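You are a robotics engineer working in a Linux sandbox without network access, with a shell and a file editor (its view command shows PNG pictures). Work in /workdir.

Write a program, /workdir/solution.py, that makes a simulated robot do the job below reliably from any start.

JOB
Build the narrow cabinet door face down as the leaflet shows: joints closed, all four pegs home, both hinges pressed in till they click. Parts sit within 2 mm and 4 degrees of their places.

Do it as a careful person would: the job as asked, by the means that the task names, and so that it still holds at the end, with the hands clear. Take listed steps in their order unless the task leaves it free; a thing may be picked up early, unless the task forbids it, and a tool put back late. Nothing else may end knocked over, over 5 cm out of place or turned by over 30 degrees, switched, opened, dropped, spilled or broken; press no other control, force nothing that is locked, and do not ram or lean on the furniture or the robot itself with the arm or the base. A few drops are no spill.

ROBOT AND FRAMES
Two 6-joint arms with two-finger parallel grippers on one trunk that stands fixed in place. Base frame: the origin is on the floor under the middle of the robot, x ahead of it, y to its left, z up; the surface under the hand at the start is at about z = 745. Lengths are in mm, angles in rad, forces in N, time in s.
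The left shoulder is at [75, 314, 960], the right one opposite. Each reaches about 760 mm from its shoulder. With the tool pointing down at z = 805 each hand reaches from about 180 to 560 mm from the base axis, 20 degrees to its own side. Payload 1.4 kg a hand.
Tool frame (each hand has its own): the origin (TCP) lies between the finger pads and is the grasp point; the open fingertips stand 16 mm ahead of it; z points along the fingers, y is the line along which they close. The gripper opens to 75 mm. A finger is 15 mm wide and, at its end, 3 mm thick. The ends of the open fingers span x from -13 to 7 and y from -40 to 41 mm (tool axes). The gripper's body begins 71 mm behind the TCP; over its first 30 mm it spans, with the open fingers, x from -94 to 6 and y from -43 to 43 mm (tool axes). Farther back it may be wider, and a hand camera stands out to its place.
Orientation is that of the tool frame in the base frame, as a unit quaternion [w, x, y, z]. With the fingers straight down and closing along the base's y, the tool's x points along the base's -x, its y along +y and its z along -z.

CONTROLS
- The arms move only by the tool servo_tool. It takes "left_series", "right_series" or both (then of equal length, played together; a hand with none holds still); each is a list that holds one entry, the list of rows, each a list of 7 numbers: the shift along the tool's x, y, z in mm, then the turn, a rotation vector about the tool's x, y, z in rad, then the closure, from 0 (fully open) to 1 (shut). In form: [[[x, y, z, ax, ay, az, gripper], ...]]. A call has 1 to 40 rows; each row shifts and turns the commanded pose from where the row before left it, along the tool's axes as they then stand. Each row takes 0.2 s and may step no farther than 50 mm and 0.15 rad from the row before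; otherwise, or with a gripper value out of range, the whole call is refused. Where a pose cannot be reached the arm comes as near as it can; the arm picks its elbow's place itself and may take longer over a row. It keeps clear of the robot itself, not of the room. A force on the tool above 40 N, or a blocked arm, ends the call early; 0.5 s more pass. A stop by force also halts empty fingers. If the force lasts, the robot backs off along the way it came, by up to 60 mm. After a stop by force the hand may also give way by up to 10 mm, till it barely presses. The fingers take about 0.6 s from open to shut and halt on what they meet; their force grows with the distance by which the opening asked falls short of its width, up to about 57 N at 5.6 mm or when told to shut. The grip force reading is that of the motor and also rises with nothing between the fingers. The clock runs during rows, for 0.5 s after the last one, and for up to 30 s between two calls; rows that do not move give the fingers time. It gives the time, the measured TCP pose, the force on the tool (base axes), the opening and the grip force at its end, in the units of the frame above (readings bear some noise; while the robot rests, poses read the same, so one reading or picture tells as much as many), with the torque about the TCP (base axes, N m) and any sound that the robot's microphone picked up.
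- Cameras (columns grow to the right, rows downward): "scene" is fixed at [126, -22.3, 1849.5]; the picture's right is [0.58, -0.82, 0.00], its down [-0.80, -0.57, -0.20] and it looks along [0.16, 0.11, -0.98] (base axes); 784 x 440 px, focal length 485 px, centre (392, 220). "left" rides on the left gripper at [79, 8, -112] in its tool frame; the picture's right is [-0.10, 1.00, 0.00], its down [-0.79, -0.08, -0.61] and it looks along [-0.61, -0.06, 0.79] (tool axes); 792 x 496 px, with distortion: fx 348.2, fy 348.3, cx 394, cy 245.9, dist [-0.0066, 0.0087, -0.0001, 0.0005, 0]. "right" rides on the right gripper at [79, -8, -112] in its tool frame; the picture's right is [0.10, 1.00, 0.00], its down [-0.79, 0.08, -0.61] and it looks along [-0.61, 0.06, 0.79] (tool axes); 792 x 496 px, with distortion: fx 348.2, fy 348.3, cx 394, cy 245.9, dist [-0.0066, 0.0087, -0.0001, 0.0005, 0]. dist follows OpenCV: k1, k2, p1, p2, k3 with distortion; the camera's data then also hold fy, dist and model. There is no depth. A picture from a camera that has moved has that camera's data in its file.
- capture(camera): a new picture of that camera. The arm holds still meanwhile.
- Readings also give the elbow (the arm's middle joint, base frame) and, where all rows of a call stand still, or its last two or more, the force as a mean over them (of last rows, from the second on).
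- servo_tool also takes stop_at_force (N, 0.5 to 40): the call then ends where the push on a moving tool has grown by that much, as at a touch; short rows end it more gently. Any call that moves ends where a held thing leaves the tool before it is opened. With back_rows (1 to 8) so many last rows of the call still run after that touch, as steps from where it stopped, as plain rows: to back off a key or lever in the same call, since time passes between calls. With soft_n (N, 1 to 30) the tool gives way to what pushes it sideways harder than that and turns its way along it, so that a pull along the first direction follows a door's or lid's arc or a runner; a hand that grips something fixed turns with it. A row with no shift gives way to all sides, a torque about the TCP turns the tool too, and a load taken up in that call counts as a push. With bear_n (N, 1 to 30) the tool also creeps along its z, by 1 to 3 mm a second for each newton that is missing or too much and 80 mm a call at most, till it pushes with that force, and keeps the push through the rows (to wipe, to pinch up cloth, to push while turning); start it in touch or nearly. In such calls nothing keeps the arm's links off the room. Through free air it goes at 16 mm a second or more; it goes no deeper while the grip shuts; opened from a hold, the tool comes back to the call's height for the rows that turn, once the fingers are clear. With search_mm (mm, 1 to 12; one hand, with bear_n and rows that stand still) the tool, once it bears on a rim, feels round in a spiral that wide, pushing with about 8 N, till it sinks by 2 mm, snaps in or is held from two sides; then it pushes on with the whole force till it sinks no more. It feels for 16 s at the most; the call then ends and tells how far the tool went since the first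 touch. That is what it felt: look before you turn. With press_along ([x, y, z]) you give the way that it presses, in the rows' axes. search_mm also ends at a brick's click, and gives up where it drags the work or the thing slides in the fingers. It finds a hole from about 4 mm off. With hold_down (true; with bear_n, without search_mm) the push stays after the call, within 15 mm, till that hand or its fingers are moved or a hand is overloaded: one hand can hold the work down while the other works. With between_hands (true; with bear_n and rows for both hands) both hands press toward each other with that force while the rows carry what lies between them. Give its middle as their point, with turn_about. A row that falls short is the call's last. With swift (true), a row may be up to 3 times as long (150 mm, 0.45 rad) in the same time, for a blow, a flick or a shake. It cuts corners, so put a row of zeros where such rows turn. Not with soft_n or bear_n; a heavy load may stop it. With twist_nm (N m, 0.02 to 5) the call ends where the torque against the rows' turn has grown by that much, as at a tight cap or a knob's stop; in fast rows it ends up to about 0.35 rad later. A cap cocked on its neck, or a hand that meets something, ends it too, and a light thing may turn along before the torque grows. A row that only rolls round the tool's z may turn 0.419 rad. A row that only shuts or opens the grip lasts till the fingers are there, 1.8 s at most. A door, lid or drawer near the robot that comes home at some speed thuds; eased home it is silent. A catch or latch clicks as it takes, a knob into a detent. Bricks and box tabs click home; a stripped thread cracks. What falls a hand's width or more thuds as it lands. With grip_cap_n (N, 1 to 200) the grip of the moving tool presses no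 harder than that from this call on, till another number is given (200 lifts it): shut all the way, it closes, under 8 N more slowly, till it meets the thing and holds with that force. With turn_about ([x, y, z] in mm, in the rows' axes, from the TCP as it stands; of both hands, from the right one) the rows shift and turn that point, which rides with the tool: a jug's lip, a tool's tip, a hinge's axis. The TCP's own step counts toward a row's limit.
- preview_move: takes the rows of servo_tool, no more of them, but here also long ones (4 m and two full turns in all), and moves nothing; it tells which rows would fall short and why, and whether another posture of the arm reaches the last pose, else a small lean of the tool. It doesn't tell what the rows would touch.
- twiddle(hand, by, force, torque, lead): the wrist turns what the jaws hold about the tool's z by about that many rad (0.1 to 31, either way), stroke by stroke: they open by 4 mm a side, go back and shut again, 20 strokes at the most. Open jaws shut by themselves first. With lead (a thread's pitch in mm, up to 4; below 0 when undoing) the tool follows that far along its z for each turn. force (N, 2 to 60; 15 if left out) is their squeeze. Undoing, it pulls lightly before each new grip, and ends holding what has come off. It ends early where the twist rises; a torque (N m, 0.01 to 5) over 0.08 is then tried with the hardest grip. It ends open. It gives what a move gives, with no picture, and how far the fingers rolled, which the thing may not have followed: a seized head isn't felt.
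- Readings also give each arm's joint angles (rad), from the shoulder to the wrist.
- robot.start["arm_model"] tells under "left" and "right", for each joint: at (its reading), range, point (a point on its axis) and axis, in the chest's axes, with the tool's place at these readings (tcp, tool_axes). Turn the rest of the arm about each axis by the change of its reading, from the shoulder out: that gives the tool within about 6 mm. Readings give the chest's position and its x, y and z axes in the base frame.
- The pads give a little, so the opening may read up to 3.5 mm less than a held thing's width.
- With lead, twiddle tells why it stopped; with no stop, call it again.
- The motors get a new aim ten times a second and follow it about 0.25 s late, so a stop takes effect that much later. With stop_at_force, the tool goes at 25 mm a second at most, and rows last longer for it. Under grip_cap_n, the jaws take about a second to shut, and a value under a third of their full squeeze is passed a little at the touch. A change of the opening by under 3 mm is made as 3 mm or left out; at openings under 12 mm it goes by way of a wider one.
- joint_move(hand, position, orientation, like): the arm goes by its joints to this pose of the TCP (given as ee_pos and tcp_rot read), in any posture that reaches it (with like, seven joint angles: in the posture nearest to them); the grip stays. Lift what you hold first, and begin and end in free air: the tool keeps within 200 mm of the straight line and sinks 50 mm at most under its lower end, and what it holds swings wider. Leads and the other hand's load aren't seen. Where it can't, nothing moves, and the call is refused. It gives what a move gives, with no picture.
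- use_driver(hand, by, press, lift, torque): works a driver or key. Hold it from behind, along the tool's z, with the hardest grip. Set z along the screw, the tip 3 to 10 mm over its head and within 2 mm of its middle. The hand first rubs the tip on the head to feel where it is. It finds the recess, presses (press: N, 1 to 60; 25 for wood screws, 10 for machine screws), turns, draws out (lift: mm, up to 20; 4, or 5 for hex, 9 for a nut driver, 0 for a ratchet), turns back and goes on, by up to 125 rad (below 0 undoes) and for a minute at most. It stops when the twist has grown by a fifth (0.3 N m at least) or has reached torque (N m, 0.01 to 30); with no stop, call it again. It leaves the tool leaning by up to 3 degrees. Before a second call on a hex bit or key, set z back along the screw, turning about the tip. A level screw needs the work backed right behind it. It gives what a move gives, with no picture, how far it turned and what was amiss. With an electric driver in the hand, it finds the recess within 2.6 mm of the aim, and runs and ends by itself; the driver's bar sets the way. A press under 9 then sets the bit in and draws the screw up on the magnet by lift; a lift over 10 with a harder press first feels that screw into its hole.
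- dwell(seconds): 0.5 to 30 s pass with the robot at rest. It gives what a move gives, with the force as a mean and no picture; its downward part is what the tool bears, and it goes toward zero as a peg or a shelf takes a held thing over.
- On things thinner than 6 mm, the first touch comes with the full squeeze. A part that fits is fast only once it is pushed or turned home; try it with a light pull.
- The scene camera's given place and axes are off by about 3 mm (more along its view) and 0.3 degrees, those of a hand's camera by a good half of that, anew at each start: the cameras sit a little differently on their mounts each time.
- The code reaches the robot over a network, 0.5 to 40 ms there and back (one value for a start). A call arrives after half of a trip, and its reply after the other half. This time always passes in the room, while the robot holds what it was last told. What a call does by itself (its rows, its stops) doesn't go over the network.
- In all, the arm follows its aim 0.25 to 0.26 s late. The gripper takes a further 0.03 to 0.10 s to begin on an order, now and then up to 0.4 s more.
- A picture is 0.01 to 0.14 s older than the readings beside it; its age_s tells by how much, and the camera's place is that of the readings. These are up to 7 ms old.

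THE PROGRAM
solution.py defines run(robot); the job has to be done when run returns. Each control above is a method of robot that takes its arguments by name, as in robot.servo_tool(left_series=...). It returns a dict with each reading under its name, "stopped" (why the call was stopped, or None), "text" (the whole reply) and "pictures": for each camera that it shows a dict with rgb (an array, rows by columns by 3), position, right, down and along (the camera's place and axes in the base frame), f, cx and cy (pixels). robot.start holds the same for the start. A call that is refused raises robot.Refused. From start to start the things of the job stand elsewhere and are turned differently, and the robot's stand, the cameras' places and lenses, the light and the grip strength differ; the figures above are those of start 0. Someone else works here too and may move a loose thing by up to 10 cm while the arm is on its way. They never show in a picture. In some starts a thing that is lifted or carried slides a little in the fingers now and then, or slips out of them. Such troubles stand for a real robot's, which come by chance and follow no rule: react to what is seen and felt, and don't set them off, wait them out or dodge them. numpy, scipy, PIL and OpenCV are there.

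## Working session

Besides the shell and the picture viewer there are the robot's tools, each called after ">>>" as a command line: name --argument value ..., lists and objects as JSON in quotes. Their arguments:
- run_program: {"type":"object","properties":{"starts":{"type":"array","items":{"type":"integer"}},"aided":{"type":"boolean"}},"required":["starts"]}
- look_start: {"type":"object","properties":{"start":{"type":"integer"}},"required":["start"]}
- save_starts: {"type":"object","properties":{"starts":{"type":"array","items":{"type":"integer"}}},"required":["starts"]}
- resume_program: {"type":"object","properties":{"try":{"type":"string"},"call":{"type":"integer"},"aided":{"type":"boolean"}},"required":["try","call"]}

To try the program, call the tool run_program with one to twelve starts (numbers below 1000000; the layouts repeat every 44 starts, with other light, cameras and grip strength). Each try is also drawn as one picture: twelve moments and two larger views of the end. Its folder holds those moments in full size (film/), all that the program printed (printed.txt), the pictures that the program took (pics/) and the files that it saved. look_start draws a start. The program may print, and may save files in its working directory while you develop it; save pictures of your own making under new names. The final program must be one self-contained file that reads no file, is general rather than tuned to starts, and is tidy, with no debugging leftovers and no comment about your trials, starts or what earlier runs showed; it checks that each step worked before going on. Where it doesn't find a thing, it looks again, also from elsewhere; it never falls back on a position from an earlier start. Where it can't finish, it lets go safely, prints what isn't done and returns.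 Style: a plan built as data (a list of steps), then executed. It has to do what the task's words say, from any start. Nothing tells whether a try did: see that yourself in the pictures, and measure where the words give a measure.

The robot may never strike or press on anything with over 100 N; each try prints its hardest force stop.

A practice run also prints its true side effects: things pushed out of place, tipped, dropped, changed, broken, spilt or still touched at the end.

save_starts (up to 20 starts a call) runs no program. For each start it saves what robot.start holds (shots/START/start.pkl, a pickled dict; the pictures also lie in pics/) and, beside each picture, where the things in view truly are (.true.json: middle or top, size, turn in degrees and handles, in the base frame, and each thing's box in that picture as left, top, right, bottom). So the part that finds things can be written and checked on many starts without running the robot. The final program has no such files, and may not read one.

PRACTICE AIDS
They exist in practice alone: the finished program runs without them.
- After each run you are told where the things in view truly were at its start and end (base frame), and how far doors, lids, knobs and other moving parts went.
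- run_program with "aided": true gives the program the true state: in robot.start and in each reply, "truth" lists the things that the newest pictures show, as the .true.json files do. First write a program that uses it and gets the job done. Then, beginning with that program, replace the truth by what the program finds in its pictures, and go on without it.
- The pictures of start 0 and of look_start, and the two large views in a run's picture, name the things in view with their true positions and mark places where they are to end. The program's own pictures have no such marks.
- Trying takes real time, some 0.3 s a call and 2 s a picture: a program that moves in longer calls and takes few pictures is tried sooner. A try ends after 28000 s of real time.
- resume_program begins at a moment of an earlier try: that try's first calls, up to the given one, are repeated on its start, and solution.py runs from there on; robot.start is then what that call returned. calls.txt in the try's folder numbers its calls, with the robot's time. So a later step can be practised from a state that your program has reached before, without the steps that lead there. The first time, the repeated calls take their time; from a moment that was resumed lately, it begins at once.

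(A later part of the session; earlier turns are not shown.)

```bash
cd /workdir; cat src/p5_arm.py
```

```text
from p4_chart import *
# ---------------------------------------------------------------- driving one arm

FRICTION = np.array([0.008, 0.027, 0.016, 0.015, 0.012, 0.015])
SCATTER = np.array([0.0015, 0.003, 0.004, 0.002, 0.0013, 0.002])
SUBSETS = [np.array(bits, bool) for bits in itertools.product((0, 1), repeat=6)]


class Arm:
    """Moves a soft arm by its joints' aims, which are set ahead of the goal by the friction and by the force wanted."""

    def __init__(self, robot, hand, chart):
        self.robot, self.hand, self.chart = robot, hand, chart
        self.reply = robot.start
        self.q = read_joints(self.reply, hand)
        self.aim, self.strain = self.q.copy(), np.zeros(6)
        self.friction, self.bias = FRICTION.copy(), np.zeros(6)
        self.closure, self.load, self.hold, self.width = 0.0, None, np.eye(4), 0.0
        self.in_step, self.heard = True, ''

    @property
    def effort(self):
        """Which way each joint was last driven against its friction, and how far it is strained beyond that."""
        lead = self.aim - self.q - self.bias
        way = np.clip((lead - self.strain) / self.friction, -1, 1)
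        return np.array([way, lead - self.friction * way])

    @property
    def give(self):
        """How far the true joints lie from their readings by play and flex."""
        errors = self.chart.errors[self.hand]
        return (np.array([errors[PLAY], errors[FLEX]]) * self.effort).sum(0)

    @property
    def tool(self):
        return self.chart.tool(self.hand, self.q, self.effort)

    @property
    def opening(self):
        return self.reply[self.hand + '_opening']

    @property
    def holds(self):
        """Whether the fingers stand as far apart as they did on the load."""
        return self.load is not None and self.opening > self.width - 2.5

    @property
    def force(self):
        """What the tool presses with."""
        return -np.array(self.reply.get(self.hand + '_mean force', self.reply[self.hand + '_ft_force']))

    def joints(self, T, margin=0.06):
        """The joints for the true tool pose T, or None where that leaves too little room to press and correct."""
        q = self.chart.joints(self.hand, T)
        if q is None or q[2] < 0.5 or (q < JOINT_LOW + margin).any() or (q > JOINT_HIGH - margin).any():
            return None
        return q

    def take_in(self, reply):
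        q = read_joints(reply, self.hand)
        self.chart.travelled(self.hand, np.linalg.norm(q - self.q))
        self.reply, self.q = reply, q
        self.heard += str(reply.get('sound', ''))
        if self.load:
            self.load.T = self.tool @ self.hold

    def send(self, aims, rest=2, pace=35.0, **options):
        """Plays the aims as rows; returns whether all of them ran."""
        rows, here = [], forward(self.hand, self.aim)
        for aim in aims:
            start, aim = self.aim, np.clip(aim, JOINT_LOW + 0.005, JOINT_HIGH - 0.005)
            move = gap(here, forward(self.hand, aim))
            count = int(max(np.linalg.norm(move[:3]) / pace, np.linalg.norm(move[3:]) / 0.11, abs(aim - start).max() / 0.15)) + 1
            for k in range(1, count + 1):
                there = forward(self.hand, start + (aim - start) * k / count)
                step = inv(here) @ there
                rows.append([*map(float, step[:3, 3]), *map(float, rotvec(step)), self.closure])
                here = there
            self.aim = aim
        rows += [[0.0] * 6 + [self.closure]] * rest
        for first in range(0, len(rows), 40):
            self.take_in(self.robot.servo_tool(**{self.hand + '_series': [rows[first:first + 40]]}, **options))
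            if self.reply['stopped']:
                self.aim, self.strain, self.in_step = self.q.copy(), np.zeros(6), False
                return False
        return True

    def resync(self):
        """Makes the commanded pose known again; the hand has to be in free air."""
        T = forward(self.hand, self.q)
        x, y, z, w = Rotation.from_matrix(T[:3, :3]).as_quat()
        aim = self.q.copy()
        try:
            self.take_in(self.robot.joint_move(hand=self.hand, position=T[:3, 3].tolist(), orientation=[w, x, y, z],
                                               like=self.reply[self.hand + '_joint angles']))
        except self.robot.Refused:
            return
        self.aim, self.strain, self.bias, self.in_step = aim, np.zeros(6), np.zeros(6), True

    def grip(self, opening, rest=4):
        self.closure = float(np.clip(1 - opening / 75, 0, 1))
        self.send([], rest)

    def strain_for(self, force, point):
        """How far the aims have to lead for the tool to press with force at a point of the tool frame."""
        return self.rates(point)[:3].T @ np.array(force, float) / 1000 / STIFFNESS

    def follow(self, path, force=(0, 0, 0), point=(0, 0, 0), free=True, rest=2, pace=35.0):
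        """Runs along a list of joint positions, pressing with force; in free air it learns the friction."""
        play, spring = self.chart.errors[self.hand][PLAY], 1 - self.chart.errors[self.hand][FLEX]
        before, last, way = self.q.copy(), self.q + self.give, np.zeros(6)
        aim, old, aims = self.aim - spring * self.strain, self.strain, []
        self.strain = self.strain_for(force, point) + (self.strain_for(UP * self.load.weight, self.hold[:3, 3]) if self.load else 0)
        for k, q in enumerate(path):
            moves = abs(q - last) > 0.0012
            way, last = np.where(moves, np.sign(q - last), way), np.where(moves, q, last)
            aim = np.where(moves, q + (self.friction - play) * way + self.bias, aim)
            aims.append(aim + spring * (old + (self.strain - old) * min(1, (k + 1) / min(len(path), 4))))
        if not self.send(aims, rest, pace):
            raise Setback('the %s arm was stopped: %s' % (self.hand, self.reply['stopped']))
        if free:
            miss = np.clip(self.aim - self.strain - self.q - self.bias - self.friction * way, -0.012, 0.012) * (way != 0)
            miss = np.where((abs(self.q - before) > 0.002) | (miss * way > 0), miss, 0)
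            self.bias += 0.45 * miss
            self.friction = np.clip(self.friction + 0.12 * miss * way, 0.5 * FRICTION, 2 * FRICTION)

    def line(self, T, start=None, step=8.0):
        """The joint positions along the straight way to the true tool pose T."""
        start = self.tool if start is None else start
        move = gap(start, T)
        count = int(max(np.linalg.norm(move[:3]) / step, np.linalg.norm(move[3:]) / (0.005 * step))) + 1
        path = [self.joints(nudge(start, move * k / count), 0.01) for k in range(1, count + 1)]
        if any(q is None for q in path):
            raise Setback('the %s arm cannot reach that far' % self.hand)
        return path

    def straight(self, T, step=8.0, **how):
        self.follow(self.line(T, step=step), **how)

    def press(self, force, point):
        """Bears down with force from where the tool stands."""
        self.follow([self.q + self.give] * 4, -UP * force, point, free=False, rest=3)

    def ease(self, way, back=0.6):
        """Stops pressing along way."""
        self.straight(at(*-back * way) @ self.tool, free=False, pace=12.0)

    def miss(self, T, point=(0, 0, 0)):
        tool = self.tool
        return np.r_[apply(T, point) - apply(tool, point), rotvec(T[:3, :3] @ tool[:3, :3].T)]

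    def rates(self, point):
        """How a point of the tool moves with each joint."""
        return jacobian(self.hand, self.q + self.chart.errors[self.hand][OFFSETS], point)

    def fall(self, point):
        """How a point of the tool moves for each mm that the shoulder alone lowers it."""
        return self.rates(point)[:3, 1] / -self.rates(point)[2, 1]

    def stoop(self, drop, point):
        """Lowers a point of the tool gently by the shoulder alone, so that it stays on a known arc."""
        floor = apply(self.tool, point)[2] - drop
        for extra in (0, 2, 5):
            left = apply(self.tool, point)[2] - floor
            if left > 0.8:
                self.follow([self.q + self.give + np.eye(6)[1] * (left + extra) / -self.rates(point)[2, 1]], free=False, pace=4.0)

    def astray(self, T, tolerance, point, way=UP):
        """The miss in tolerances, and the weights that give it; the first two are taken across way."""
        weights = np.eye(6)
        weights[:2, 2] = -way[:2] / way[2]
        weights /= np.array(tolerance, float)[:, None]
        return weights @ self.miss(T, point), weights

    def settle(self, T, tolerance, point=(0, 0, 0), way=UP, tries=7, **how):
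        """Corrects until a point of the tool is within tolerance of its place, by as few and as fine joints as will do."""
        for _ in range(tries):
            miss, weights = self.astray(T, tolerance, point, way)
            if abs(miss).max() <= 1:
                return True
            J = weights @ self.rates(point)
            options = []
            for used in SUBSETS[1:]:
                A = J[:, used]
                step = np.zeros(6)
                step[used] = np.linalg.solve(A.T @ A + 100 * np.eye(used.sum()), A.T @ miss)
                options.append((np.sum((miss - J @ step) ** 2) + 0.3 * np.sum((A * SCATTER[used]) ** 2), step))
            step = min(options, key=lambda option: option[0])[1]
            self.follow([self.q + self.give + step], point=point, pace=6.0, **how)
        return abs(self.astray(T, tolerance, point, way)[0]).max() <= 1
```

```bash
cd /workdir; cat src/p6_shop.py
```

```text
from p5_arm import *
# ---------------------------------------------------------------- the things on the bench, and looking at them

FLAT = variances(15, 15, 0.1, 0.001, 0.001, 0.15)
LOOSE = variances(15, 15, 4, 0.08, 0.08, 0.15)
STIRRED = variances(2, 2, 0, 0, 0, 0.015)
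NUDGED = variances(5, 5, 0, 0, 0, 0.04)
ROCKED = variances(0, 0, 0.7, 0.015, 0.015, 0.02)
CREEP = variances(0.1, 0.05, 0.1, 0.001, 0.003, 0.001)
SLIP = variances(4, 0.3, 4, 0.01, 0.15, 0.01)
OVER_THE_SHOULDER = np.array([-0.45, 0.0, 1.0])
SEARCH = [(x, y, (-0.3, 0.4 * lean, 1)) for lean in (0, 1, -1) for x, y in
          ((-200, 300), (-40, 350), (90, 330), (-200, 100), (-60, 150), (-200, -100), (-60, -120), (-200, -300), (-50, -300))]
AROUND = [OVER_THE_SHOULDER, (-0.3, 0.5, 1), (-0.3, -0.5, 1), (0.1, 0, 1), (-0.8, 0, 1)]
SIGHT_LINE = unit(np.array([-0.36, 0.0, 0.93]))


class Thing:
    """A part: its shape, the ways it can rest, the ways it can be gripped, and what is known of it."""

    def __init__(self, name, shape, least, weight=0.0, rests=(), turns=1, grips=()):
        self.name, self.shape, self.least, self.weight = name, shape, least, weight
        self.rests, self.turns, self.grips = rests, turns, grips
        self.T, self.known, self.missed, self.joined, self.groove = None, False, False, False, 0.0
        self.slack, self.snags = None, []

    def rest_like(self, T):
        return min((rest for rest, _ in self.rests), key=lambda rest: abs(rest[2, 2] - T[2, 2]))

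    def apart(self, A, B):
        """The farthest that a corner moves from the place A to the place B, unless the thing looks the same after it."""
        corners = self.shape.corners * ((0, 0, 1) if self.shape is PEG else 1)
        twins = [B, B @ at(yaw=np.pi)] if self.shape in (RAIL, PANEL) else [B]
        return min(np.linalg.norm(apply(A, corners) - apply(T, corners), axis=1).max() for T in twins)


class Place:
    """A pose in a thing's frame, which follows whatever is learnt of that thing."""

    def __init__(self, base, offset):
        self.base, self.offset = base, offset

    @property
    def T(self):
        return self.base.T @ self.offset

    def moved(self, x=0.0, y=0.0, z=0.0):
        return Place(self.base, at(x, y, z) @ self.offset)


class Shop:
    """Both arms and all things: finds the things and moves the arms between them."""

    def __init__(self, robot, things):
        self.robot, self.things = robot, things
        self.chart = Chart(robot.start)
        self.arms = [Arm(robot, hand, self.chart) for hand in ('right', 'left')]
        self.bench = Thing('bench', BENCH, 0.3)
        self.bench.T = at(440, 50, BOARD_Z)
        self.parked = set()

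    # ---- room to move

    def resting(self, *but):
        held = [arm.load for arm in self.arms]
        return [thing for thing in self.things if thing.known and thing not in held and thing not in but]

    def obstacles(self, *but):
        fixed = [(self.bench.T, body) for body in (BENCH, LEAFLET, TABLE, BESIDE_BOARD)] + [(np.eye(4), SHELF)]
        return fixed + [(thing.T, thing.shape) for thing in self.resting(*but)]

    def clutter(self, *but):
        """The obstacles that stand up from the board and the table."""
        return [(T, FITTINGS if body is BENCH else body) for T, body in self.obstacles(*but) if body is not TABLE]

    @staticmethod
    def room(body, T, obstacles, enough=30.0):
        for place, other in obstacles:
            enough = clearance(body, T, other, place, enough) if enough > 0 else enough
        return enough

    def headroom(self, arm, q, obstacles, enough):
        tool = self.chart.tool(arm.hand, q)
        room = self.room(hand_body(arm.opening), tool, obstacles, enough)
        return self.room(arm.load.shape, tool @ arm.hold, obstacles, room) if arm.load else room

    def sweep(self, arm, start, end):
        """Joint positions from start to end, with the tool's height changing evenly."""
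        A, B = self.chart.tool(arm.hand, start), self.chart.tool(arm.hand, end)
        count = int(max(np.linalg.norm(B[:3, 3] - A[:3, 3]) / 22, abs(end - start).max() / 0.08)) + 1
        path = []
        for t in np.arange(1, count + 1) / count:
            q = start + (end - start) * t
            T = self.chart.tool(arm.hand, q)
            level = arm.joints(raised(T, A[2, 3] + t * (B[2, 3] - A[2, 3]) - T[2, 3]), 0.01)
            path.append(q if level is None or abs(level - q).max() > 0.5 else level)
        return path

    def waypoints(self, arm, goal):
        """Joint positions over and behind both ends of a move and in between, with the ends first."""
        A, B = arm.tool, self.chart.tool(arm.hand, goal)
        middle = self.chart.tool(arm.hand, (arm.q + goal) / 2)
        tools = [at(x=-back, z=up) @ T for T in (A, B) for back in (0, 50, 110) for up in (0, 25, 60, 110, 170) if back or up]
        tools += [raised(T, max(A[2, 3], B[2, 3]) - T[2, 3]) for T in (A, B)]
        tools += [pose(middle[:3, :3], (x, middle[1, 3], BOARD_Z + z)) for x in (290, 350, 420) for z in (50, 80, 130, 200)]
        return [arm.q, goal] + [q for q in (arm.joints(T, 0.03) for T in tools) if q is not None]

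    def route_costs(self, arm, nodes):
        """Short ways are cheap; an empty hand keeps high over whatever may have been moved, a full one keeps low."""
        tips = np.array([apply(self.chart.tool(arm.hand, q), FINGERTIP) for q in nodes])
        across = np.linalg.norm(tips[:, None, :2] - tips[:, :2], axis=2) + 60 * abs(np.array(nodes)[:, None] - nodes).max(2)
        height = tips[:, 2] - BOARD_Z
        dislike = np.maximum(height - 60, 0) / 40 if arm.load else np.maximum(95 - height, 0) / 12
        return 25 + abs(height[:, None] - height) + across * (1 + np.maximum(dislike[:, None], dislike))

    def travel(self, arm, goal):
        for other in self.arms:
            if other is not arm:
                self.park(other)
        self.parked.discard(arm.hand)
        self.cross(arm, goal)

    def cross(self, arm, goal, margin=14.0):
        """Moves the arm to the joints goal by the lowest way that keeps clear of everything."""
        obstacles = self.obstacles() + [(other.tool, hand_body(75)) for other in self.arms if other is not arm]
        ends = [(forward(arm.hand, q)[:3, 3], self.headroom(arm, q, obstacles, margin)) for q in (arm.q, goal)]

        def clear(q):
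            here = forward(arm.hand, q)[:3, 3]
            needed = min([margin] + [room - 1.5 + 0.2 * np.linalg.norm(here - end) for end, room in ends])
            return self.headroom(arm, q, obstacles, margin) >= needed - 1e-6

        nodes = self.waypoints(arm, goal)
        costs, legs = self.route_costs(arm, nodes), {}
        for k in range(2, len(nodes)):
            if not clear(nodes[k]):
                costs[k] = costs[:, k] = np.inf
        while True:
            length, before = dijkstra(costs, indices=0, return_predecessors=True)
            if np.isinf(length[1]):
                raise Setback('no clear way for the %s arm' % arm.hand)
            way = [1]
            while way[0]:
                way.insert(0, before[way[0]])
            for a, b in zip(way, way[1:]):
                if (a, b) not in legs:
                    legs[a, b] = self.sweep(arm, nodes[a], nodes[b])
                    if not all(clear(q) for q in legs[a, b]):
                        costs[a, b] = np.inf
                        break
            else:
                return arm.follow([q for a, b in zip(way, way[1:]) for q in legs[a, b] + [nodes[b]]])

    def park(self, arm):
        if arm.hand not in self.parked:
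            self.cross(arm, inverse(arm.hand, pose(DOWN, (255, 335 * SIDE[arm.hand], 1000))))
            arm.resync()
            self.parked.add(arm.hand)

    # ---- looking

    def picture(self, arm):
        view = View(self.robot.capture(camera=arm.hand)['pictures'][arm.hand], arm.opening)
        view.arm, view.q, view.effort, view.seen = arm.hand, arm.q, arm.effort, {}
        view.load = [(arm.load, arm.hold)] if arm.load else []
        self.chart.aim(view)
        return view

    def screens(self, view, thing):
        """What may hide the thing in this view."""
        screens = [(other.T, other.shape.solids) for other in self.resting(thing) if self.in_the_way(view, other, thing)]
        screens += [(view.tool @ T, load.shape.solids) for load, T in view.load if load is not thing]
        screens += [(np.eye(4), SHELF.solids)]
        fixed = LEAFLET.solids + FITTINGS.solids * (thing is not self.bench)
        return screens + [(self.bench.T, fixed)] * self.bench.known

    @staticmethod
    def in_the_way(view, other, thing):
        if thing.T is None or not thing.known:
            return True
        (a, ra), (b, rb) = [(apply(t.T, t.shape.middle) - view.eye, t.shape.radius) for t in (other, thing)]
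        return np.linalg.norm(unit(a) - unit(b)) < 1.5 * (ra / np.linalg.norm(a) + rb / np.linalg.norm(b)) + 0.05

    @staticmethod
    def match(view, thing, spread, screens, distance):
        """The thing's best fit within the spread around where it is expected."""
        blur = 350 * np.sqrt(np.trace(spread[:3, :3])) / distance
        if blur < 2.5 or thing.shape is BENCH:
            return refine(view, thing.shape, thing.T, thing.T, spread, screens)
        turn = 1.5 * np.sqrt(spread[5, 5])
        guesses = [nudge(thing.T, np.r_[np.zeros(5), a]) for a in ((0, -turn, turn) if turn * thing.shape.radius > 3 else (0,))]
        fit = locate(view, thing.shape, guesses, spread, int(min(3 * blur + 4, 100)), screens, 3)
        return refine(view, thing.shape, fit.T, thing.T, spread, screens, (3, 2))

    def measure(self, view, thing, wanted=True):
        """Fits a thing near where it is expected and, if it is there, learns from it."""
        spread = self.chart.spread(view, thing)
        screens = self.screens(view, thing)
        index, _, _, _, shown = contour(view, thing.shape, thing.T, screens)
        if len(index) < 25 or not wanted and len(index) < 60 and shown < 0.5:
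            return False
        distance = np.linalg.norm(apply(thing.T, thing.shape.edge[index]) - view.eye, axis=1).mean()
        fit = self.match(view, thing, spread, screens, distance)
        if fit.score < thing.least + 0.1 and thing is not self.bench and (wanted or shown > 0.4):
            moved = NUDGED + 6 * ROCKED * (thing.shape is HINGE)
            wider = self.match(view, thing, spread + moved, screens, distance)
            if wider.score > max(thing.least + 0.1, fit.score + 0.15):
                fit = wider
                self.chart.loosen(thing, moved)
        if fit.score >= thing.least + 0.1 and self.chart.surprise(view, thing, fit) > 5:
            self.chart.doubt(view.arm)
            self.chart.loosen(thing, STIRRED * (thing is not self.bench))
        if fit.score < thing.least or fit.count < 25 or self.chart.surprise(view, thing, fit) > 7:
            thing.missed |= shown > 0.4 and distance < 400
            return False
        self.chart.update(view, thing, fit)
        view.seen[thing], thing.missed = fit, False
        if thing.shape is RAIL and not thing.joined:
            self.read_groove(view, thing, screens)
        return True

    @staticmethod
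    def read_groove(view, rail, screens):
        """A rail's grooved edge has a dark band; turns the rail about if the band is on the other side."""
        side = np.sign(apply(inv(rail.T), view.eye)[1])
        points = apply(rail.T, [[(x, 26 * side, z) for x in range(-20, 21, 2)] for z in (16, 9.5, 3)])
        shown, pixels = view.shows(points.reshape(-1, 3), screens, 3).reshape(3, -1).all(0), view.project(points)
        height = np.linalg.norm(pixels[0, 10] - pixels[2, 10])
        if shown.sum() >= 8 and height >= 9:
            upper, middle, lower = np.log(np.median(view.sample(pixels)[:, shown], 1) + 1)
            rail.groove += side * min(height, 18) / 12 * np.clip((middle - (upper + lower) / 2 + 0.1) / 0.1, -1, 1)
            if rail.groove < 0:
                rail.T, rail.groove = rail.T @ at(yaw=np.pi), -rail.groove

    def measure_load(self, view, arm):
        """Fits the load in the hand, where it was or where it has slid to."""
        load, T = arm.load, view.tool @ arm.hold
        turn, screens = np.kron(np.eye(2), view.tool[:3, :3]), self.screens(view, load)
        if load.shape is PEG:
            screens += [(thing.T, thing.shape.blots) for thing in self.resting() + [self.bench] if thing.shape is not PEG]
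        spread = turn @ (load.slack + CREEP) @ turn.T
        fit = refine(view, load.shape, T, T, spread, screens, (4, 3, 2))
        if fit.score < 0.75:
            wide = turn @ (load.slack + SLIP) @ turn.T
            guesses = [view.tool @ pose(ry(a)) @ arm.hold for a in (0, -0.12, 0.12, -0.25, 0.25)]
            slid = refine(view, load.shape, locate(view, load.shape, guesses, wide, 24, screens, 4).T, T, wide, screens, (3, 2))
            if slid.score > max(fit.score + 0.1, 0.45) and slid.count > 0.7 * fit.count:
                fit, spread = slid, wide
        if fit.score > 0.3:
            arm.hold, load.T, view.seen[load] = inv(view.tool) @ fit.T, fit.T, fit
            load.slack = turn.T @ np.linalg.inv(np.linalg.inv(spread) + 0.3 * fit.info) @ turn
            view.load = [(load, arm.hold)]

    def look(self, arm, *wanted):
        """Takes a picture and measures the wanted things, and the larger things as landmarks."""
        view = self.picture(arm)
        if arm.load:
            self.measure_load(view, arm)
        marks = [thing for thing in self.resting(*wanted) if thing.shape is not PEG]
        marks.sort(key=lambda thing: -thing.shape.radius)
        for thing in marks[:1] + [self.bench] * self.bench.known + marks[1:] + [thing for thing in wanted if thing.known]:
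            self.measure(view, thing, thing in wanted)
        return view

    def vantages(self, arms, point, distance, toward=UP, unlike=()):
        """Free tool poses, best first, from which a hand camera sees point from about the direction toward."""
        options = []
        for arm in arms:
            azimuth = np.arctan2(point[1] - 300 * SIDE[arm.hand], point[0] - 60)
            for yaw, pitch, lean in itertools.product(range(-100, 101, 20), range(-45, 46, 15), (-30, -15, 0, 15, 30)):
                R = rz(azimuth + yaw * DEG) @ ry(pitch * DEG) @ rx(lean * DEG) @ DOWN
                back = -R @ SIGHT_LINE
                cost = np.linalg.norm(back - toward) + abs(yaw) / 500 + abs(lean) / 200 + 0.15 * (arm.hand in self.parked)
                cost += sum(max(0, 0.6 - np.linalg.norm(R - view.tool[:3, :3]) / 2) for view in unlike)
                options.append((cost, arm, pose(R, point + back * distance - R @ self.chart.mount[arm.hand][:3, 3])))
        obstacles = self.obstacles()
        for _, arm, T in sorted(options, key=lambda option: option[0]):
            eye = apply(T, self.chart.mount[arm.hand][:3, 3])
            if T[0, 3] < 200 or SHELF.solids[0].hides(eye, point[None], 5)[0]:
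                continue
            q = arm.joints(T)
            if q is not None and self.headroom(arm, q, obstacles, 25) >= 25:
                yield arm, q

    def look_at(self, point, distance, *wanted, arms=None, **where):
        for arm, q in itertools.islice(self.vantages(arms or self.arms, point, distance, **where), 4):
            try:
                self.travel(arm, q)
            except Setback:
                continue
            return self.look(arm, *wanted)
        raise Setback('no place to look from')

    # ---- finding

    def seeds(self, view, thing):
        """Places on and around the board at which the picture has edges that no known thing accounts for."""
        xs, ys = np.arange(-335, 190, 2.5), np.arange(-440, 490, 2.5)
        X, Y = np.meshgrid(xs, ys, indexing='ij')
        points = apply(self.bench.T, np.stack([X, Y, 0 * X + 10], -1).reshape(-1, 3))
        pixels = view.project(points).reshape(*X.shape, 2)
        busy = view.sample(pixels, np.linalg.norm(view.slopes, axis=2)) > 0.55
        busy &= (np.linalg.norm(points - view.eye, axis=1) < 480).reshape(X.shape)
        rim = apply(self.bench.T, BOARD.corners[BOARD.corners[:, 2] == 0])
        known = np.zeros(view.grey.shape, np.uint8)
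        for a, b in itertools.combinations(rim, 2):
            if np.linalg.norm(a - b) < 900:
                line = np.linspace(a, b, 60)
                cv2.polylines(known, [np.int32(view.project(line[(line - view.eye) @ view.camera[:3, 2] > 30]))], False, 1, 13)
        busy &= view.sample(pixels, known) == 0
        busy[busy] = view.shows(points[busy.ravel()], self.screens(view, thing), 5.0)
        mass = cv2.boxFilter(np.float32(busy), -1, (13, 13), normalize=False)
        seeds = []
        while mass.max() > 10 and len(seeds) < 40:
            i, j = np.unravel_index(mass.argmax(), mass.shape)
            seeds.append(apply(self.bench.T, (xs[i], ys[j], 0)))
            mass[np.hypot(X - xs[i], Y - ys[j]) < 36] = 0
        return seeds

    def on_board(self, thing, T, margin):
        """Whether the thing, or the middle part of a long one, is over the board."""
        corners = thing.shape.middle + (thing.shape.corners - thing.shape.middle) * (0.6 if thing.shape.radius > 90 else 1)
        return BOARD.distance(apply(inv(self.bench.T) @ T, corners) * (1, 1, 0) - (0, 0, 4.5)).max() < -margin

    def settle_on(self, view, thing, fit, screens):
        """The fit and its spread, taken as resting on the board wherever the picture allows that."""
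        rest = thing.rest_like(fit.T)
        level = at(*fit.T[:2, 3], BOARD_Z, yaw_of(fit.T)) @ rest
        spread = FLAT + ROCKED * (tilt_of(rest) > 0)
        if self.on_board(thing, level, 0) and np.linalg.norm(gap(level, fit.T)[3:]) < 0.12:
            flat = refine(view, thing.shape, level, level, spread + variances(0, 0, 0.6, 0.004, 0.004, 0), screens, (5, 3, 2))
            if flat.score > fit.score - 0.06:
                return at(*flat.T[:2, 3], BOARD_Z, yaw_of(flat.T)) @ rest, spread
        return fit.T, LOOSE

    def candidates(self, view, thing, seeds):
        """Fits of the thing in this view, turned every way around each seed; a long thing has one end at the seed."""
        screens, shape, matches = self.screens(view, thing), thing.shape, []
        anchor = shape.middle + (0, (shape.high[1] - 12) * (shape.radius > 90), 0)
        for seed in seeds:
            reach = int(30 * 350 / np.linalg.norm(seed - view.eye))
            near = [(T, solids) for T, solids in screens if self.covers(view, T, solids, seed, shape.radius + anchor[1] + 40)]
            found = []
            for rest, yaws in thing.rests:
                for yaw in yaws:
                    T = at(yaw=yaw) @ rest
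                    T[:2, 3] += seed[:2] - apply(T, anchor)[:2]
                    found += slide(view, shape, raised(T, BOARD_Z), reach, near, 1, 0.5)
            matches += sorted(found, key=lambda match: -match[0])[:3]
        fits, solid = [], [(T, body) for T, body in self.obstacles(thing) if body is not BESIDE_BOARD]
        for _, T in sorted(matches, key=lambda match: -match[0])[:14]:
            leans = (0, 0.22, -0.22) if shape is PLAIN_STILE and not self.on_board(thing, T, 5) else (0,)
            for turn, lean in itertools.product(np.arange(thing.turns) * np.pi, leans):
                guess = T @ pose(rz(turn) @ ry(lean))
                prior = raised(guess, thing.rest_like(T)[2, 3] + BOARD_Z - guess[2, 3])
                fit = refine(view, shape, guess, prior, LOOSE, screens, (9, 6, 4, 3, 2, 2))
                if fit.shown > 0.5 and self.room(shape, fit.T, solid, 1) > -5:
                    fits.append(fit)
        return sorted(fits, key=lambda fit: -fit.trust)

    @staticmethod
    def covers(view, T, solids, point, radius):
        return any(s.hides(apply(inv(T), view.eye), apply(inv(T), [point]), radius)[0] for s in solids)

    def spot(self, views, thing, near=None):
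        """Searches the views for a thing whose place is not known, everywhere or only near a point."""
        found, searches = [], []
        thing.known = thing.joined = False
        for view in views:
            self.chart.aim(view)
            seeds = self.seeds(view, thing)
            searches.append(([s for s in seeds if near is None or np.linalg.norm(s - near) < thing.shape.radius + 130], view))
        for seeds, view in sorted(searches, key=lambda search: -len(search[0])):
            found += [(fit.trust, view, fit) for fit in self.candidates(view, thing, seeds)[:1]]
            if found and found[-1][0] > thing.least + 0.2:
                break
        trust, view, fit = max(found, key=lambda f: f[0], default=(0, None, None))
        if trust >= thing.least:
            self.chart.put(thing, *self.settle_on(view, thing, fit, self.screens(view, thing)))
            thing.known, thing.groove = True, 0.0
            thing.known = self.measure(view, thing)
        thing.missed = True
        return thing.known

    def inspect(self, thing, distance=230, toward=OVER_THE_SHOULDER, unlike=()):
        return self.look_at(apply(thing.T, thing.shape.middle), distance + 0.5 * thing.shape.radius, thing, toward=unit(toward), unlike=unlike)

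    def confirm(self, thing):
        """Looks closely where the thing is thought to be, until two views agree on its place there or nearby."""
        views, doubts = [], 0
        for toward in AROUND:
            expected, thing.known = thing.T, True
            self.chart.loosen(thing, NUDGED)
            views.append(self.inspect(thing, 250, np.array(toward), views))
            if thing.joined and thing in views[-1].seen:
                return True
            tracked = (thing.T, views[-1].seen.get(thing))
            if self.spot(views[-1:], thing, apply(expected, thing.shape.middle)) and thing.apart(expected, thing.T) < 20:
                thing.missed = False
                return True
            doubts += not thing.known
            note('unconfirmed', thing.name, thing.known, thing.apart(expected, thing.T), tracked[1] and tracked[1].trust)
            if doubts > 2:
                break
        thing.known = False
        return False

    def find(self, thing):
        """Looks for a thing where it last was, then all over the bench."""
        if thing.known and self.confirm(thing):
            return
        for x, y, toward in SEARCH:
            view = self.look_at(apply(self.bench.T, (x, y, 10)), 290, toward=unit(np.array(toward)))
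            if self.spot([view], thing) and self.confirm(thing):
                return
        raise Setback('the %s is not to be found' % thing.name)
```

```bash
cd /workdir; cat src/p7_parts.py src/p8_hands.py
```

```text
from p6_shop import *
# ---------------------------------------------------------------- the parts and how they are gripped


class Grip:
    """A tool pose in a part's frame, with the part's width between the fingers."""

    def __init__(self, yaw, pitch, centre, depth, width, cost):
        R = rz(yaw) @ ry(pitch) @ DOWN
        self.T = pose(R, np.array(centre) + R @ (depth * FINGER_AXIS - FINGERTIP))
        self.width, self.cost = width, cost


def flat_grips(yaw, width, height, shifts):
    """Grips from above on a part that lies on the board, with the fingertips just over the board."""
    grips = []
    for flip, pitch, shift in itertools.product((0, np.pi), np.arange(-40, 41, 10) * DEG, shifts):
        depth = (height - 3.0 - 6.5 * abs(np.sin(pitch))) / -(ry(pitch) @ DOWN @ FINGER_AXIS)[2]
        grips.append(Grip(yaw + flip, pitch, rz(yaw) @ (shift, 0, height), depth, width, (pitch / 0.6) ** 2 + (shift / 30) ** 2))
    return grips


def hinge_grips():
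    """Grips on the hinge's arm, and across its cup for where the arm cannot be got at."""
    holds = ((58, 11), (58, 5), (66, 4), (50, 5), (42, 6.5), (34, 5))
    grips = [Grip(flip, pitch * DEG, (1, 0, height), depth, 16, (11 - depth) / 10)
             for flip in (0, np.pi) for pitch in range(-150, 151, 10) for height, depth in holds]
    grips += [Grip(flip, pitch * DEG, (0, 0, 3), 3, 35, 5) for flip in (0, np.pi) for pitch in range(-130, 131, 10)]
    return [grip for grip in grips if clearance(hand_body(grip.width + 4), grip.T, HINGE, np.eye(4)) > 1.0]


def peg_grips():
    return [Grip(yaw * DEG, pitch * DEG, (0, 0, 31), 7 - abs(pitch) / 25, 8, (pitch / 35) ** 2)
            for yaw in range(0, 360, 15) for pitch in range(-60, 61, 10)]


def door_parts():
    def around(span, step):
        return np.arange(0, span, step) * DEG

    level = np.eye(4)
    stile = flat_grips(np.pi / 2, 52, 10, (0, -20, 20, -40, 40))
    rail = flat_grips(0, 52, 10, (0,)) + [Grip(yaw, pitch * DEG, (0, 0, 19), 4.5 - abs(pitch) / 12, 48, 6)
                                          for yaw in (np.pi / 2, -np.pi / 2) for pitch in (-20, 0, 20)]
    hinge, hinge_rests = hinge_grips(), [(level, around(360, 30)), (pose(ry(-105 * DEG), (0, 0, 21)), around(360, 15))]
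    peg, peg_rests = peg_grips(), [(level, [0]), (pose(ry(np.pi / 2), (0, 0, 4)), around(180, 15))]
    parts = [Thing('bored stile', BORED_STILE, 0.55, 1.5, [(level, around(360, 4))], 2, stile),
             Thing('plain stile', PLAIN_STILE, 0.45, 1.6, [(level, around(360, 4))], 2, stile),
             Thing('panel', PANEL, 0.55, 0.6, [(level, around(360, 5))], 1, flat_grips(np.pi / 2, 59, 9, (0, -20, 20)))]
    parts += [Thing('rail', RAIL, 0.5, 0.3, [(level, around(180, 12))], 2, rail) for _ in range(2)]
    parts += [Thing('hinge', HINGE, 0.4, 0.6, hinge_rests, 1, hinge) for _ in range(2)]
    return parts + [Thing('peg', PEG, 0.4, 0.0, peg_rests, 1, peg) for _ in range(4)]
from p7_parts import *
# ---------------------------------------------------------------- picking up, carrying and setting down

SNUG, ROOMY, WIDE = 9, 15, 22
CAREFUL = (0.7, 0.7, 0.7, 0.012, 0.012, 0.012)
GRASPED = variances(0.7, 0.7, 0.3, 0.004, 0.004, 0.008)
RELEASED = variances(1, 1, 0, 0, 0, 0.015)
SPARE_SPOTS = list(itertools.product((-90, -130, -170, -210), range(-300, 301, 60)))


class Hands(Shop):
    """Chooses grips and arms, and moves things from place to place, by way of spare spots where one grip won't do."""

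    # ---- choosing

    def rough_costs(self, thing, places):
        """For each place, arm and grip: how awkward that is for the joints."""
        tools = np.array(places)[:, None] @ np.array([grip.T for grip in thing.grips])
        lowest = (tools[..., 2, :3] @ hand_body(0).corners.T).min(-1) + tools[..., 2, 3]
        floor = np.array([min(BOARD_Z, apply(T, thing.shape.corners)[:, 2].min()) for T in places])
        costs = []
        for arm in self.arms:
            q = np.array([self.chart.rough_joints(arm.hand, at(z=z) @ tools) for z in (0, 45)])
            room = np.nan_to_num(np.minimum(q - np.maximum(JOINT_LOW, (-9, -9, 0.45, -9, -9, -9)), JOINT_HIGH - q), nan=-1).min(0)
            cost = 2 * np.exp(-room / 0.15).sum(-1) + [grip.cost for grip in thing.grips]
            costs.append(np.where((room.min(-1) > 0.09) & (lowest > floor[:, None] + 0.5), cost, np.inf))
        return np.concatenate(costs, 1)

    def leeway(self, thing, T, grip, spare=SNUG):
        """How near the open hand comes to other things on its way down to this grip."""
        body, tool = hand_body(min(75, grip.width + spare)), T @ grip.T
        if self.room(body, tool, [(self.bench.T, GROUND)], 2) < 0.5:
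            return 0.0
        others = self.clutter(thing)
        return min(self.room(body, raised(tool, z), others, 12) for z in (0, 15, 35))

    def spare_places(self, thing):
        """Where the thing may be let go on the board, each with the place in which it then comes to rest."""
        places = []
        for (rest, _), (x, y), yaw in itertools.product(thing.rests, SPARE_SPOTS, np.arange(0, 360, 30) * DEG):
            if thing.shape is PEG and (yaw or tilt_of(rest)):
                continue
            T = at(yaw=yaw) @ rest
            T[:2, 3] += (x, y) - apply(T, thing.shape.middle)[:2]
            if self.on_board(thing, self.bench.T @ T, 4):
                places.append((T, T))
                if thing.shape is HINGE and not tilt_of(rest):
                    places.append((T @ at(x=-16) @ pose(ry(-15 * DEG)) @ at(x=16), T))
        return places

    def is_free(self, thing, T, room=12):
        return self.room(thing.shape, T, self.clutter(thing), room) >= room

    def choose(self, thing, goals, most):
        """The cost and the first move of the easiest way to any goal: arm, grip, and the goal or else a spare place.

        A goal is a list of places that the thing has to pass in one grip.
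        """
        spare, count = self.spare_places(thing), len(thing.grips)
        drops = [self.bench.T @ drop for drop, _ in spare]
        rests = [self.bench.T @ rest for _, rest in spare]
        tables = {'start': ([[thing.T]], self.rough_costs(thing, [thing.T])),
                  'goal': ([[place.T for place in goal] for goal in goals],
                           np.array([self.rough_costs(thing, [place.T for place in goal]).max(0) for goal in goals])),
                  'drop': ([[T] for T in drops], self.rough_costs(thing, drops)),
                  'rest': ([[T] for T in rests], self.rough_costs(thing, rests))}
        start, goal, drop, rest = (costs for _, costs in tables.values())
        for grip in thing.snags:
            start += np.tile([4 * np.exp(-np.linalg.norm(gap(grip.T, other.T) * (1, 1, 1, 30, 30, 30)) / 8) for other in thing.grips], 2)
        checked = set()
        for _ in range(1500):
            held, links = [start[0]], []
            for _ in range(most):
                down = held[-1] + drop
                up = down.min(1)[:, None] + 4 + rest
                held.append(up.min(0))
                links.append((up.argmin(0), down.argmin(1)))
            totals = np.array(held)[:, None] + goal
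            hops, g, k = np.unravel_index(totals.argmin(), totals.shape)
            if np.isinf(totals.min()):
                break
            way = [('goal', g, k)]
            for spots, grips in links[:hops][::-1]:
                way += [('rest', spots[k], k), ('drop', spots[k], grips[spots[k]])]
                k = grips[spots[k]]
            way.append(('start', 0, k))
            fresh = [entry for entry in way if entry not in checked]
            if not fresh:
                target = goals[g] if not hops else [Place(self.bench, T) for T in spare[way[-2][1]]]
                return totals.min(), self.arms[k // count], thing.grips[k % count], target, not hops
            for table, row, k in fresh:
                checked.add((table, row, k))
                places, costs = tables[table]
                if table == 'drop' and not self.is_free(thing, places[row][0]):
                    costs[row] = np.inf
                    continue
                room = min(self.leeway(thing, T, thing.grips[k % count]) for T in places[row])
                cost = 8 * np.exp((1 - room) / 2.5) if room >= 1 else np.inf
                for twin in (k % count, k % count + count):
                    costs[row, twin] += cost
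                    checked.add((table, row, twin))
        return np.inf, None, None, None, False

    # ---- handling

    def lift_for(self, thing, tool):
        """How far the hand has to rise for its fingertips to be over the thing."""
        return apply(thing.T, thing.shape.corners)[:, 2].max() - apply(tool, FINGERTIP)[2]

    def reach(self, arm, T):
        q = arm.joints(T, 0.02)
        if q is None:
            raise Setback('the %s arm cannot reach that far' % arm.hand)
        self.travel(arm, q)

    def take(self, arm, thing, grip):
        spare = max((WIDE, ROOMY, SNUG), key=lambda spare: min(spare / 2, self.leeway(thing, thing.T, grip, spare)))
        lift = self.lift_for(thing, thing.T @ grip.T)
        thing.snags.append(grip)
        self.open(arm, grip.width + spare)
        self.reach(arm, raised(thing.T @ grip.T, lift + 22))
        for height in (lift + 5, 0):
            self.make_sure(thing, thing in self.look(arm, thing).seen, 'is not where it was')
            arm.straight(raised(thing.T @ grip.T, height))
        arm.settle(thing.T @ grip.T, (1.2, 1.2, 0.8, 0.015, 0.015, 0.015), FINGERTIP, tries=5)
        self.make_sure(thing, np.linalg.norm(arm.miss(thing.T @ grip.T, FINGERTIP)[:3]) < 3.5, 'is not reached by the fingers')
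        arm.grip(0)
        self.chart.loosen(thing, RELEASED)
        self.make_sure(thing, -5 < arm.opening - grip.width < 2.5, 'is not between the fingers')
        seen = thing in self.look(arm, thing).seen or thing.shape is PEG
        note('took', thing.name, arm.hand, seen, arm.opening, arm.miss(thing.T @ grip.T, FINGERTIP) * (1, 1, 1, 57, 57, 57))
        self.make_sure(thing, seen and np.linalg.norm(arm.miss(thing.T @ grip.T, FINGERTIP)[:3]) < 5, 'has dodged the fingers')
        arm.load, arm.hold, arm.width = thing, inv(arm.tool) @ thing.T, arm.opening
        thing.slack = GRASPED * (1 if thing.shape.bright else 4)
        if not thing.joined:
            arm.straight(raised(arm.tool, 24))
            self.check_load(arm)
        thing.snags.clear()

    @staticmethod
    def make_sure(thing, holds, trouble):
        if not holds:
            thing.missed = True
            raise Setback('the %s %s' % (thing.name, trouble))

    def open(self, arm, opening):
        if abs(arm.opening - min(opening, 75)) > 3:
            arm.grip(opening)

    def check_load(self, arm, *wanted):
        view = self.look(arm, *wanted)
        if not arm.holds or arm.load not in view.seen and arm.load.shape is not PEG:
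            raise Setback('the %s is not safe in the hand' % arm.load.name)
        return view

    def tool_for(self, arm, place):
        return place.T @ inv(arm.hold)

    def steer(self, arm, place, point, tolerance, way=UP, looks=3):
        """Brings a point of the load to its place, and looks again until the pictures agree."""
        for _ in range(looks):
            arm.settle(self.tool_for(arm, place), tolerance, apply(arm.hold, point), way)
            self.check_load(arm)
            if abs(arm.astray(self.tool_for(arm, place), tolerance, apply(arm.hold, point), way)[0]).max() < 1.3:
                return True
        return False

    def lower(self, arm, place, height=20):
        """Carries the load over its place and down to just above it."""
        self.reach(arm, self.tool_for(arm, place.moved(z=height)))
        self.check_load(arm)
        arm.straight(self.tool_for(arm, place.moved(z=3)))

    def let_go(self, arm, rest=None, spare=WIDE):
        """Opens the hand and lifts it clear; rest is where the load will settle, if not where it is."""
        thing, T = arm.load, arm.tool @ arm.hold
        if rest is None and thing.shape.bright:
            rest = at(*T[:2, 3], BOARD_Z, yaw_of(T))
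        if rest is None:
            self.chart.put(thing, T, variances(1, 1, 2, 0.02, 0.02, 0.02))
        else:
            self.chart.put(thing, rest, variances(2, 2, 0.1, 0.001, 0.001, 0.03))
        arm.load = None
        arm.grip(arm.opening + spare + 2)
        arm.straight(raised(arm.tool, self.lift_for(thing, arm.tool) + 15), free=False)
        return thing in self.look(arm, thing).seen

    def set_down(self, arm, drop, rest):
        thing = arm.load
        self.lower(arm, drop)
        arm.settle(self.tool_for(arm, drop.moved(z=2)), (2, 2, 1, 0.015, 0.015, 0.03), arm.hold[:3, 3])
        arm.straight(self.tool_for(arm, drop.moved(z=-0.5)), free=False)
        self.make_sure(thing, self.let_go(arm, rest.T, SNUG), 'did not stay where it was put')

    def fetch(self, things, goals):
        """Gets the handiest of some things into a hand that can take it along a goal; returns the arm and that goal."""
        for _ in range(6):
            ways = [(*self.choose(thing, goals, 0 if thing.joined else 3), thing) for thing in things]
            cost, arm, grip, target, final, thing = min(ways, key=lambda way: way[0])
            if np.isinf(cost):
                raise Setback('no grip takes the %s to its place' % thing.name)
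            note('fetch', thing.name, arm.hand, cost, final, self.in_door(thing.T)[:3, 3], tilt_of(thing.T) / DEG, 'grip', grip.T[:3, 3], grip.T[:3, 2])
            self.take(arm, thing, grip)
            if final:
                return arm, target
            self.set_down(arm, *target)
            things = [thing]
        raise Setback('the %s keeps coming to lie wrong' % thing.name)

    def move_aside(self, thing, zone):
        """Sets the thing down on a spare spot outside a zone of the bench."""
        rests = [Place(self.bench, rest) for drop, rest in self.spare_places(thing) if drop is rest]
        goals = [[rest] for rest in rests if clearance(thing.shape, rest.offset, zone, np.eye(4), 12) >= 12 and self.is_free(thing, rest.T, 25)]
        arm, (rest,) = self.fetch([thing], goals)
        self.set_down(arm, rest, rest)

    def unload(self, arm):
        """Leaves what the hand holds where it rests, or else on the nearest free spot."""
        thing, here = arm.load, inv(self.bench.T) @ arm.tool @ arm.hold
        if thing.joined:
            return self.let_go(arm, spare=5)
        rest = thing.rest_like(here)
        heading = np.arctan2(here[1, 2], here[0, 2]) if thing.shape is PEG and tilt_of(rest) else yaw_of(here)
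        for x, y in sorted([tuple(here[:2, 3])] + SPARE_SPOTS, key=lambda spot: np.linalg.norm(spot - here[:2, 3])):
            place = Place(self.bench, at(x, y, 0, heading) @ rest)
            tool = self.tool_for(arm, place)
            if self.on_board(thing, place.T, 4) and self.is_free(thing, place.T, 8) and arm.joints(tool) is not None and \
                    self.room(hand_body(arm.opening + SNUG), tool, self.obstacles(), 1) > -1:
                return self.set_down(arm, place, place)
        raise Setback('no room to set the %s down' % thing.name)

    def free_hands(self):
        """After a setback: sets down what is held, notes what was lost, and lifts the hands clear."""
        for arm in self.arms:
            if arm.hand in self.parked:
                continue
            arm.ease(-UP, 0)
            if arm.holds:
                self.unload(arm)
            elif arm.load:
                lost, arm.load = arm.load, None
                lost.missed = True
            if arm.opening < 74 and arm.closure > 0.95:
                arm.grip(arm.opening + SNUG)
            above = raised(arm.tool, max(0, BOARD_Z + 85 - apply(arm.tool, FINGERTIP)[2]))
            if arm.joints(above, 0.01) is not None:
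                arm.straight(above, free=False)

    # ---- pushing

    def shove(self, arm, tool, way, most, point, step=3.0, enough=0.4):
        """Moves along way toward the pose tool, pressing harder while it sticks; returns how far it stays short."""
        force, aside = 0.0, np.zeros(3)
        for _ in range(60):
            miss = arm.miss(tool, point)[:3]
            short = miss @ way
            across = miss - short * way
            note('shove', short, force, (arm.miss(tool, point) * (1, 1, 1, 1000, 1000, 1000)).round(1), aside, arm.force)
            if short < enough or force > most:
                break
            astray = np.linalg.norm(across) > 1.3 and np.linalg.norm(aside) < 1.5
            aside = aside + 0.15 * across if astray else aside * (0.5 if across @ aside < np.linalg.norm(aside) else 1)
            ahead = 0 if astray else min(step, short + 0.5)
            arm.straight(at(*way * (ahead - short)) @ tool, force=way * force + aside, point=point, free=False, pace=8.0)
            gained = short - arm.miss(tool, point)[:3] @ way
            if not astray:
                force = force * 1.35 + 1.0 if gained < 0.3 * ahead else force * 0.6 if gained > 1.3 * ahead else force
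        return short

    def push(self, start, distance, most, spread=70):
        """Pushes along a place's x with the backs of the spread fingers, whose tips begin at that place."""
        options = []
        for arm, pitch in itertools.product(self.arms, np.arange(-40, -14, 5) * DEG):
            R = ry(pitch) @ DOWN
            offset = pose(R, -R @ (0, 0, 16))
            tools = [start.T @ at(x=x, z=z) @ offset for x, z in ((0, 30), (0, 0), (distance, 0))]
            joints = [arm.joints(T, 0.1) for T in tools]
            room = min(self.room(hand_body(spread), T, self.clutter(), 10) for T in tools[:2])
            if all(q is not None for q in joints) and room > 1.5:
                options.append((abs(pitch + 0.55) - room / 20 + np.exp(-(joints[2][2] - 0.5) / 0.3), arm, offset))
        if not options:
            raise Setback('no room to push')
        _, arm, offset = min(options, key=lambda option: option[0])
        self.open(arm, spread)
        self.reach(arm, raised(start.T @ offset, 30))
        self.look(arm)
        arm.straight(start.T @ offset)
        arm.settle(start.T @ offset, (1.5, 1.5, 1, 0.02, 0.02, 0.012), FINGERTIP)
        way = start.T[:3, 0]
        self.shove(arm, start.T @ at(x=distance) @ offset, way, most, FINGERTIP, 4.0)
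        arm.ease(way, 3)
        arm.straight(at(*(-5 * way + 30 * UP)) @ arm.tool, free=False)
        return arm
```

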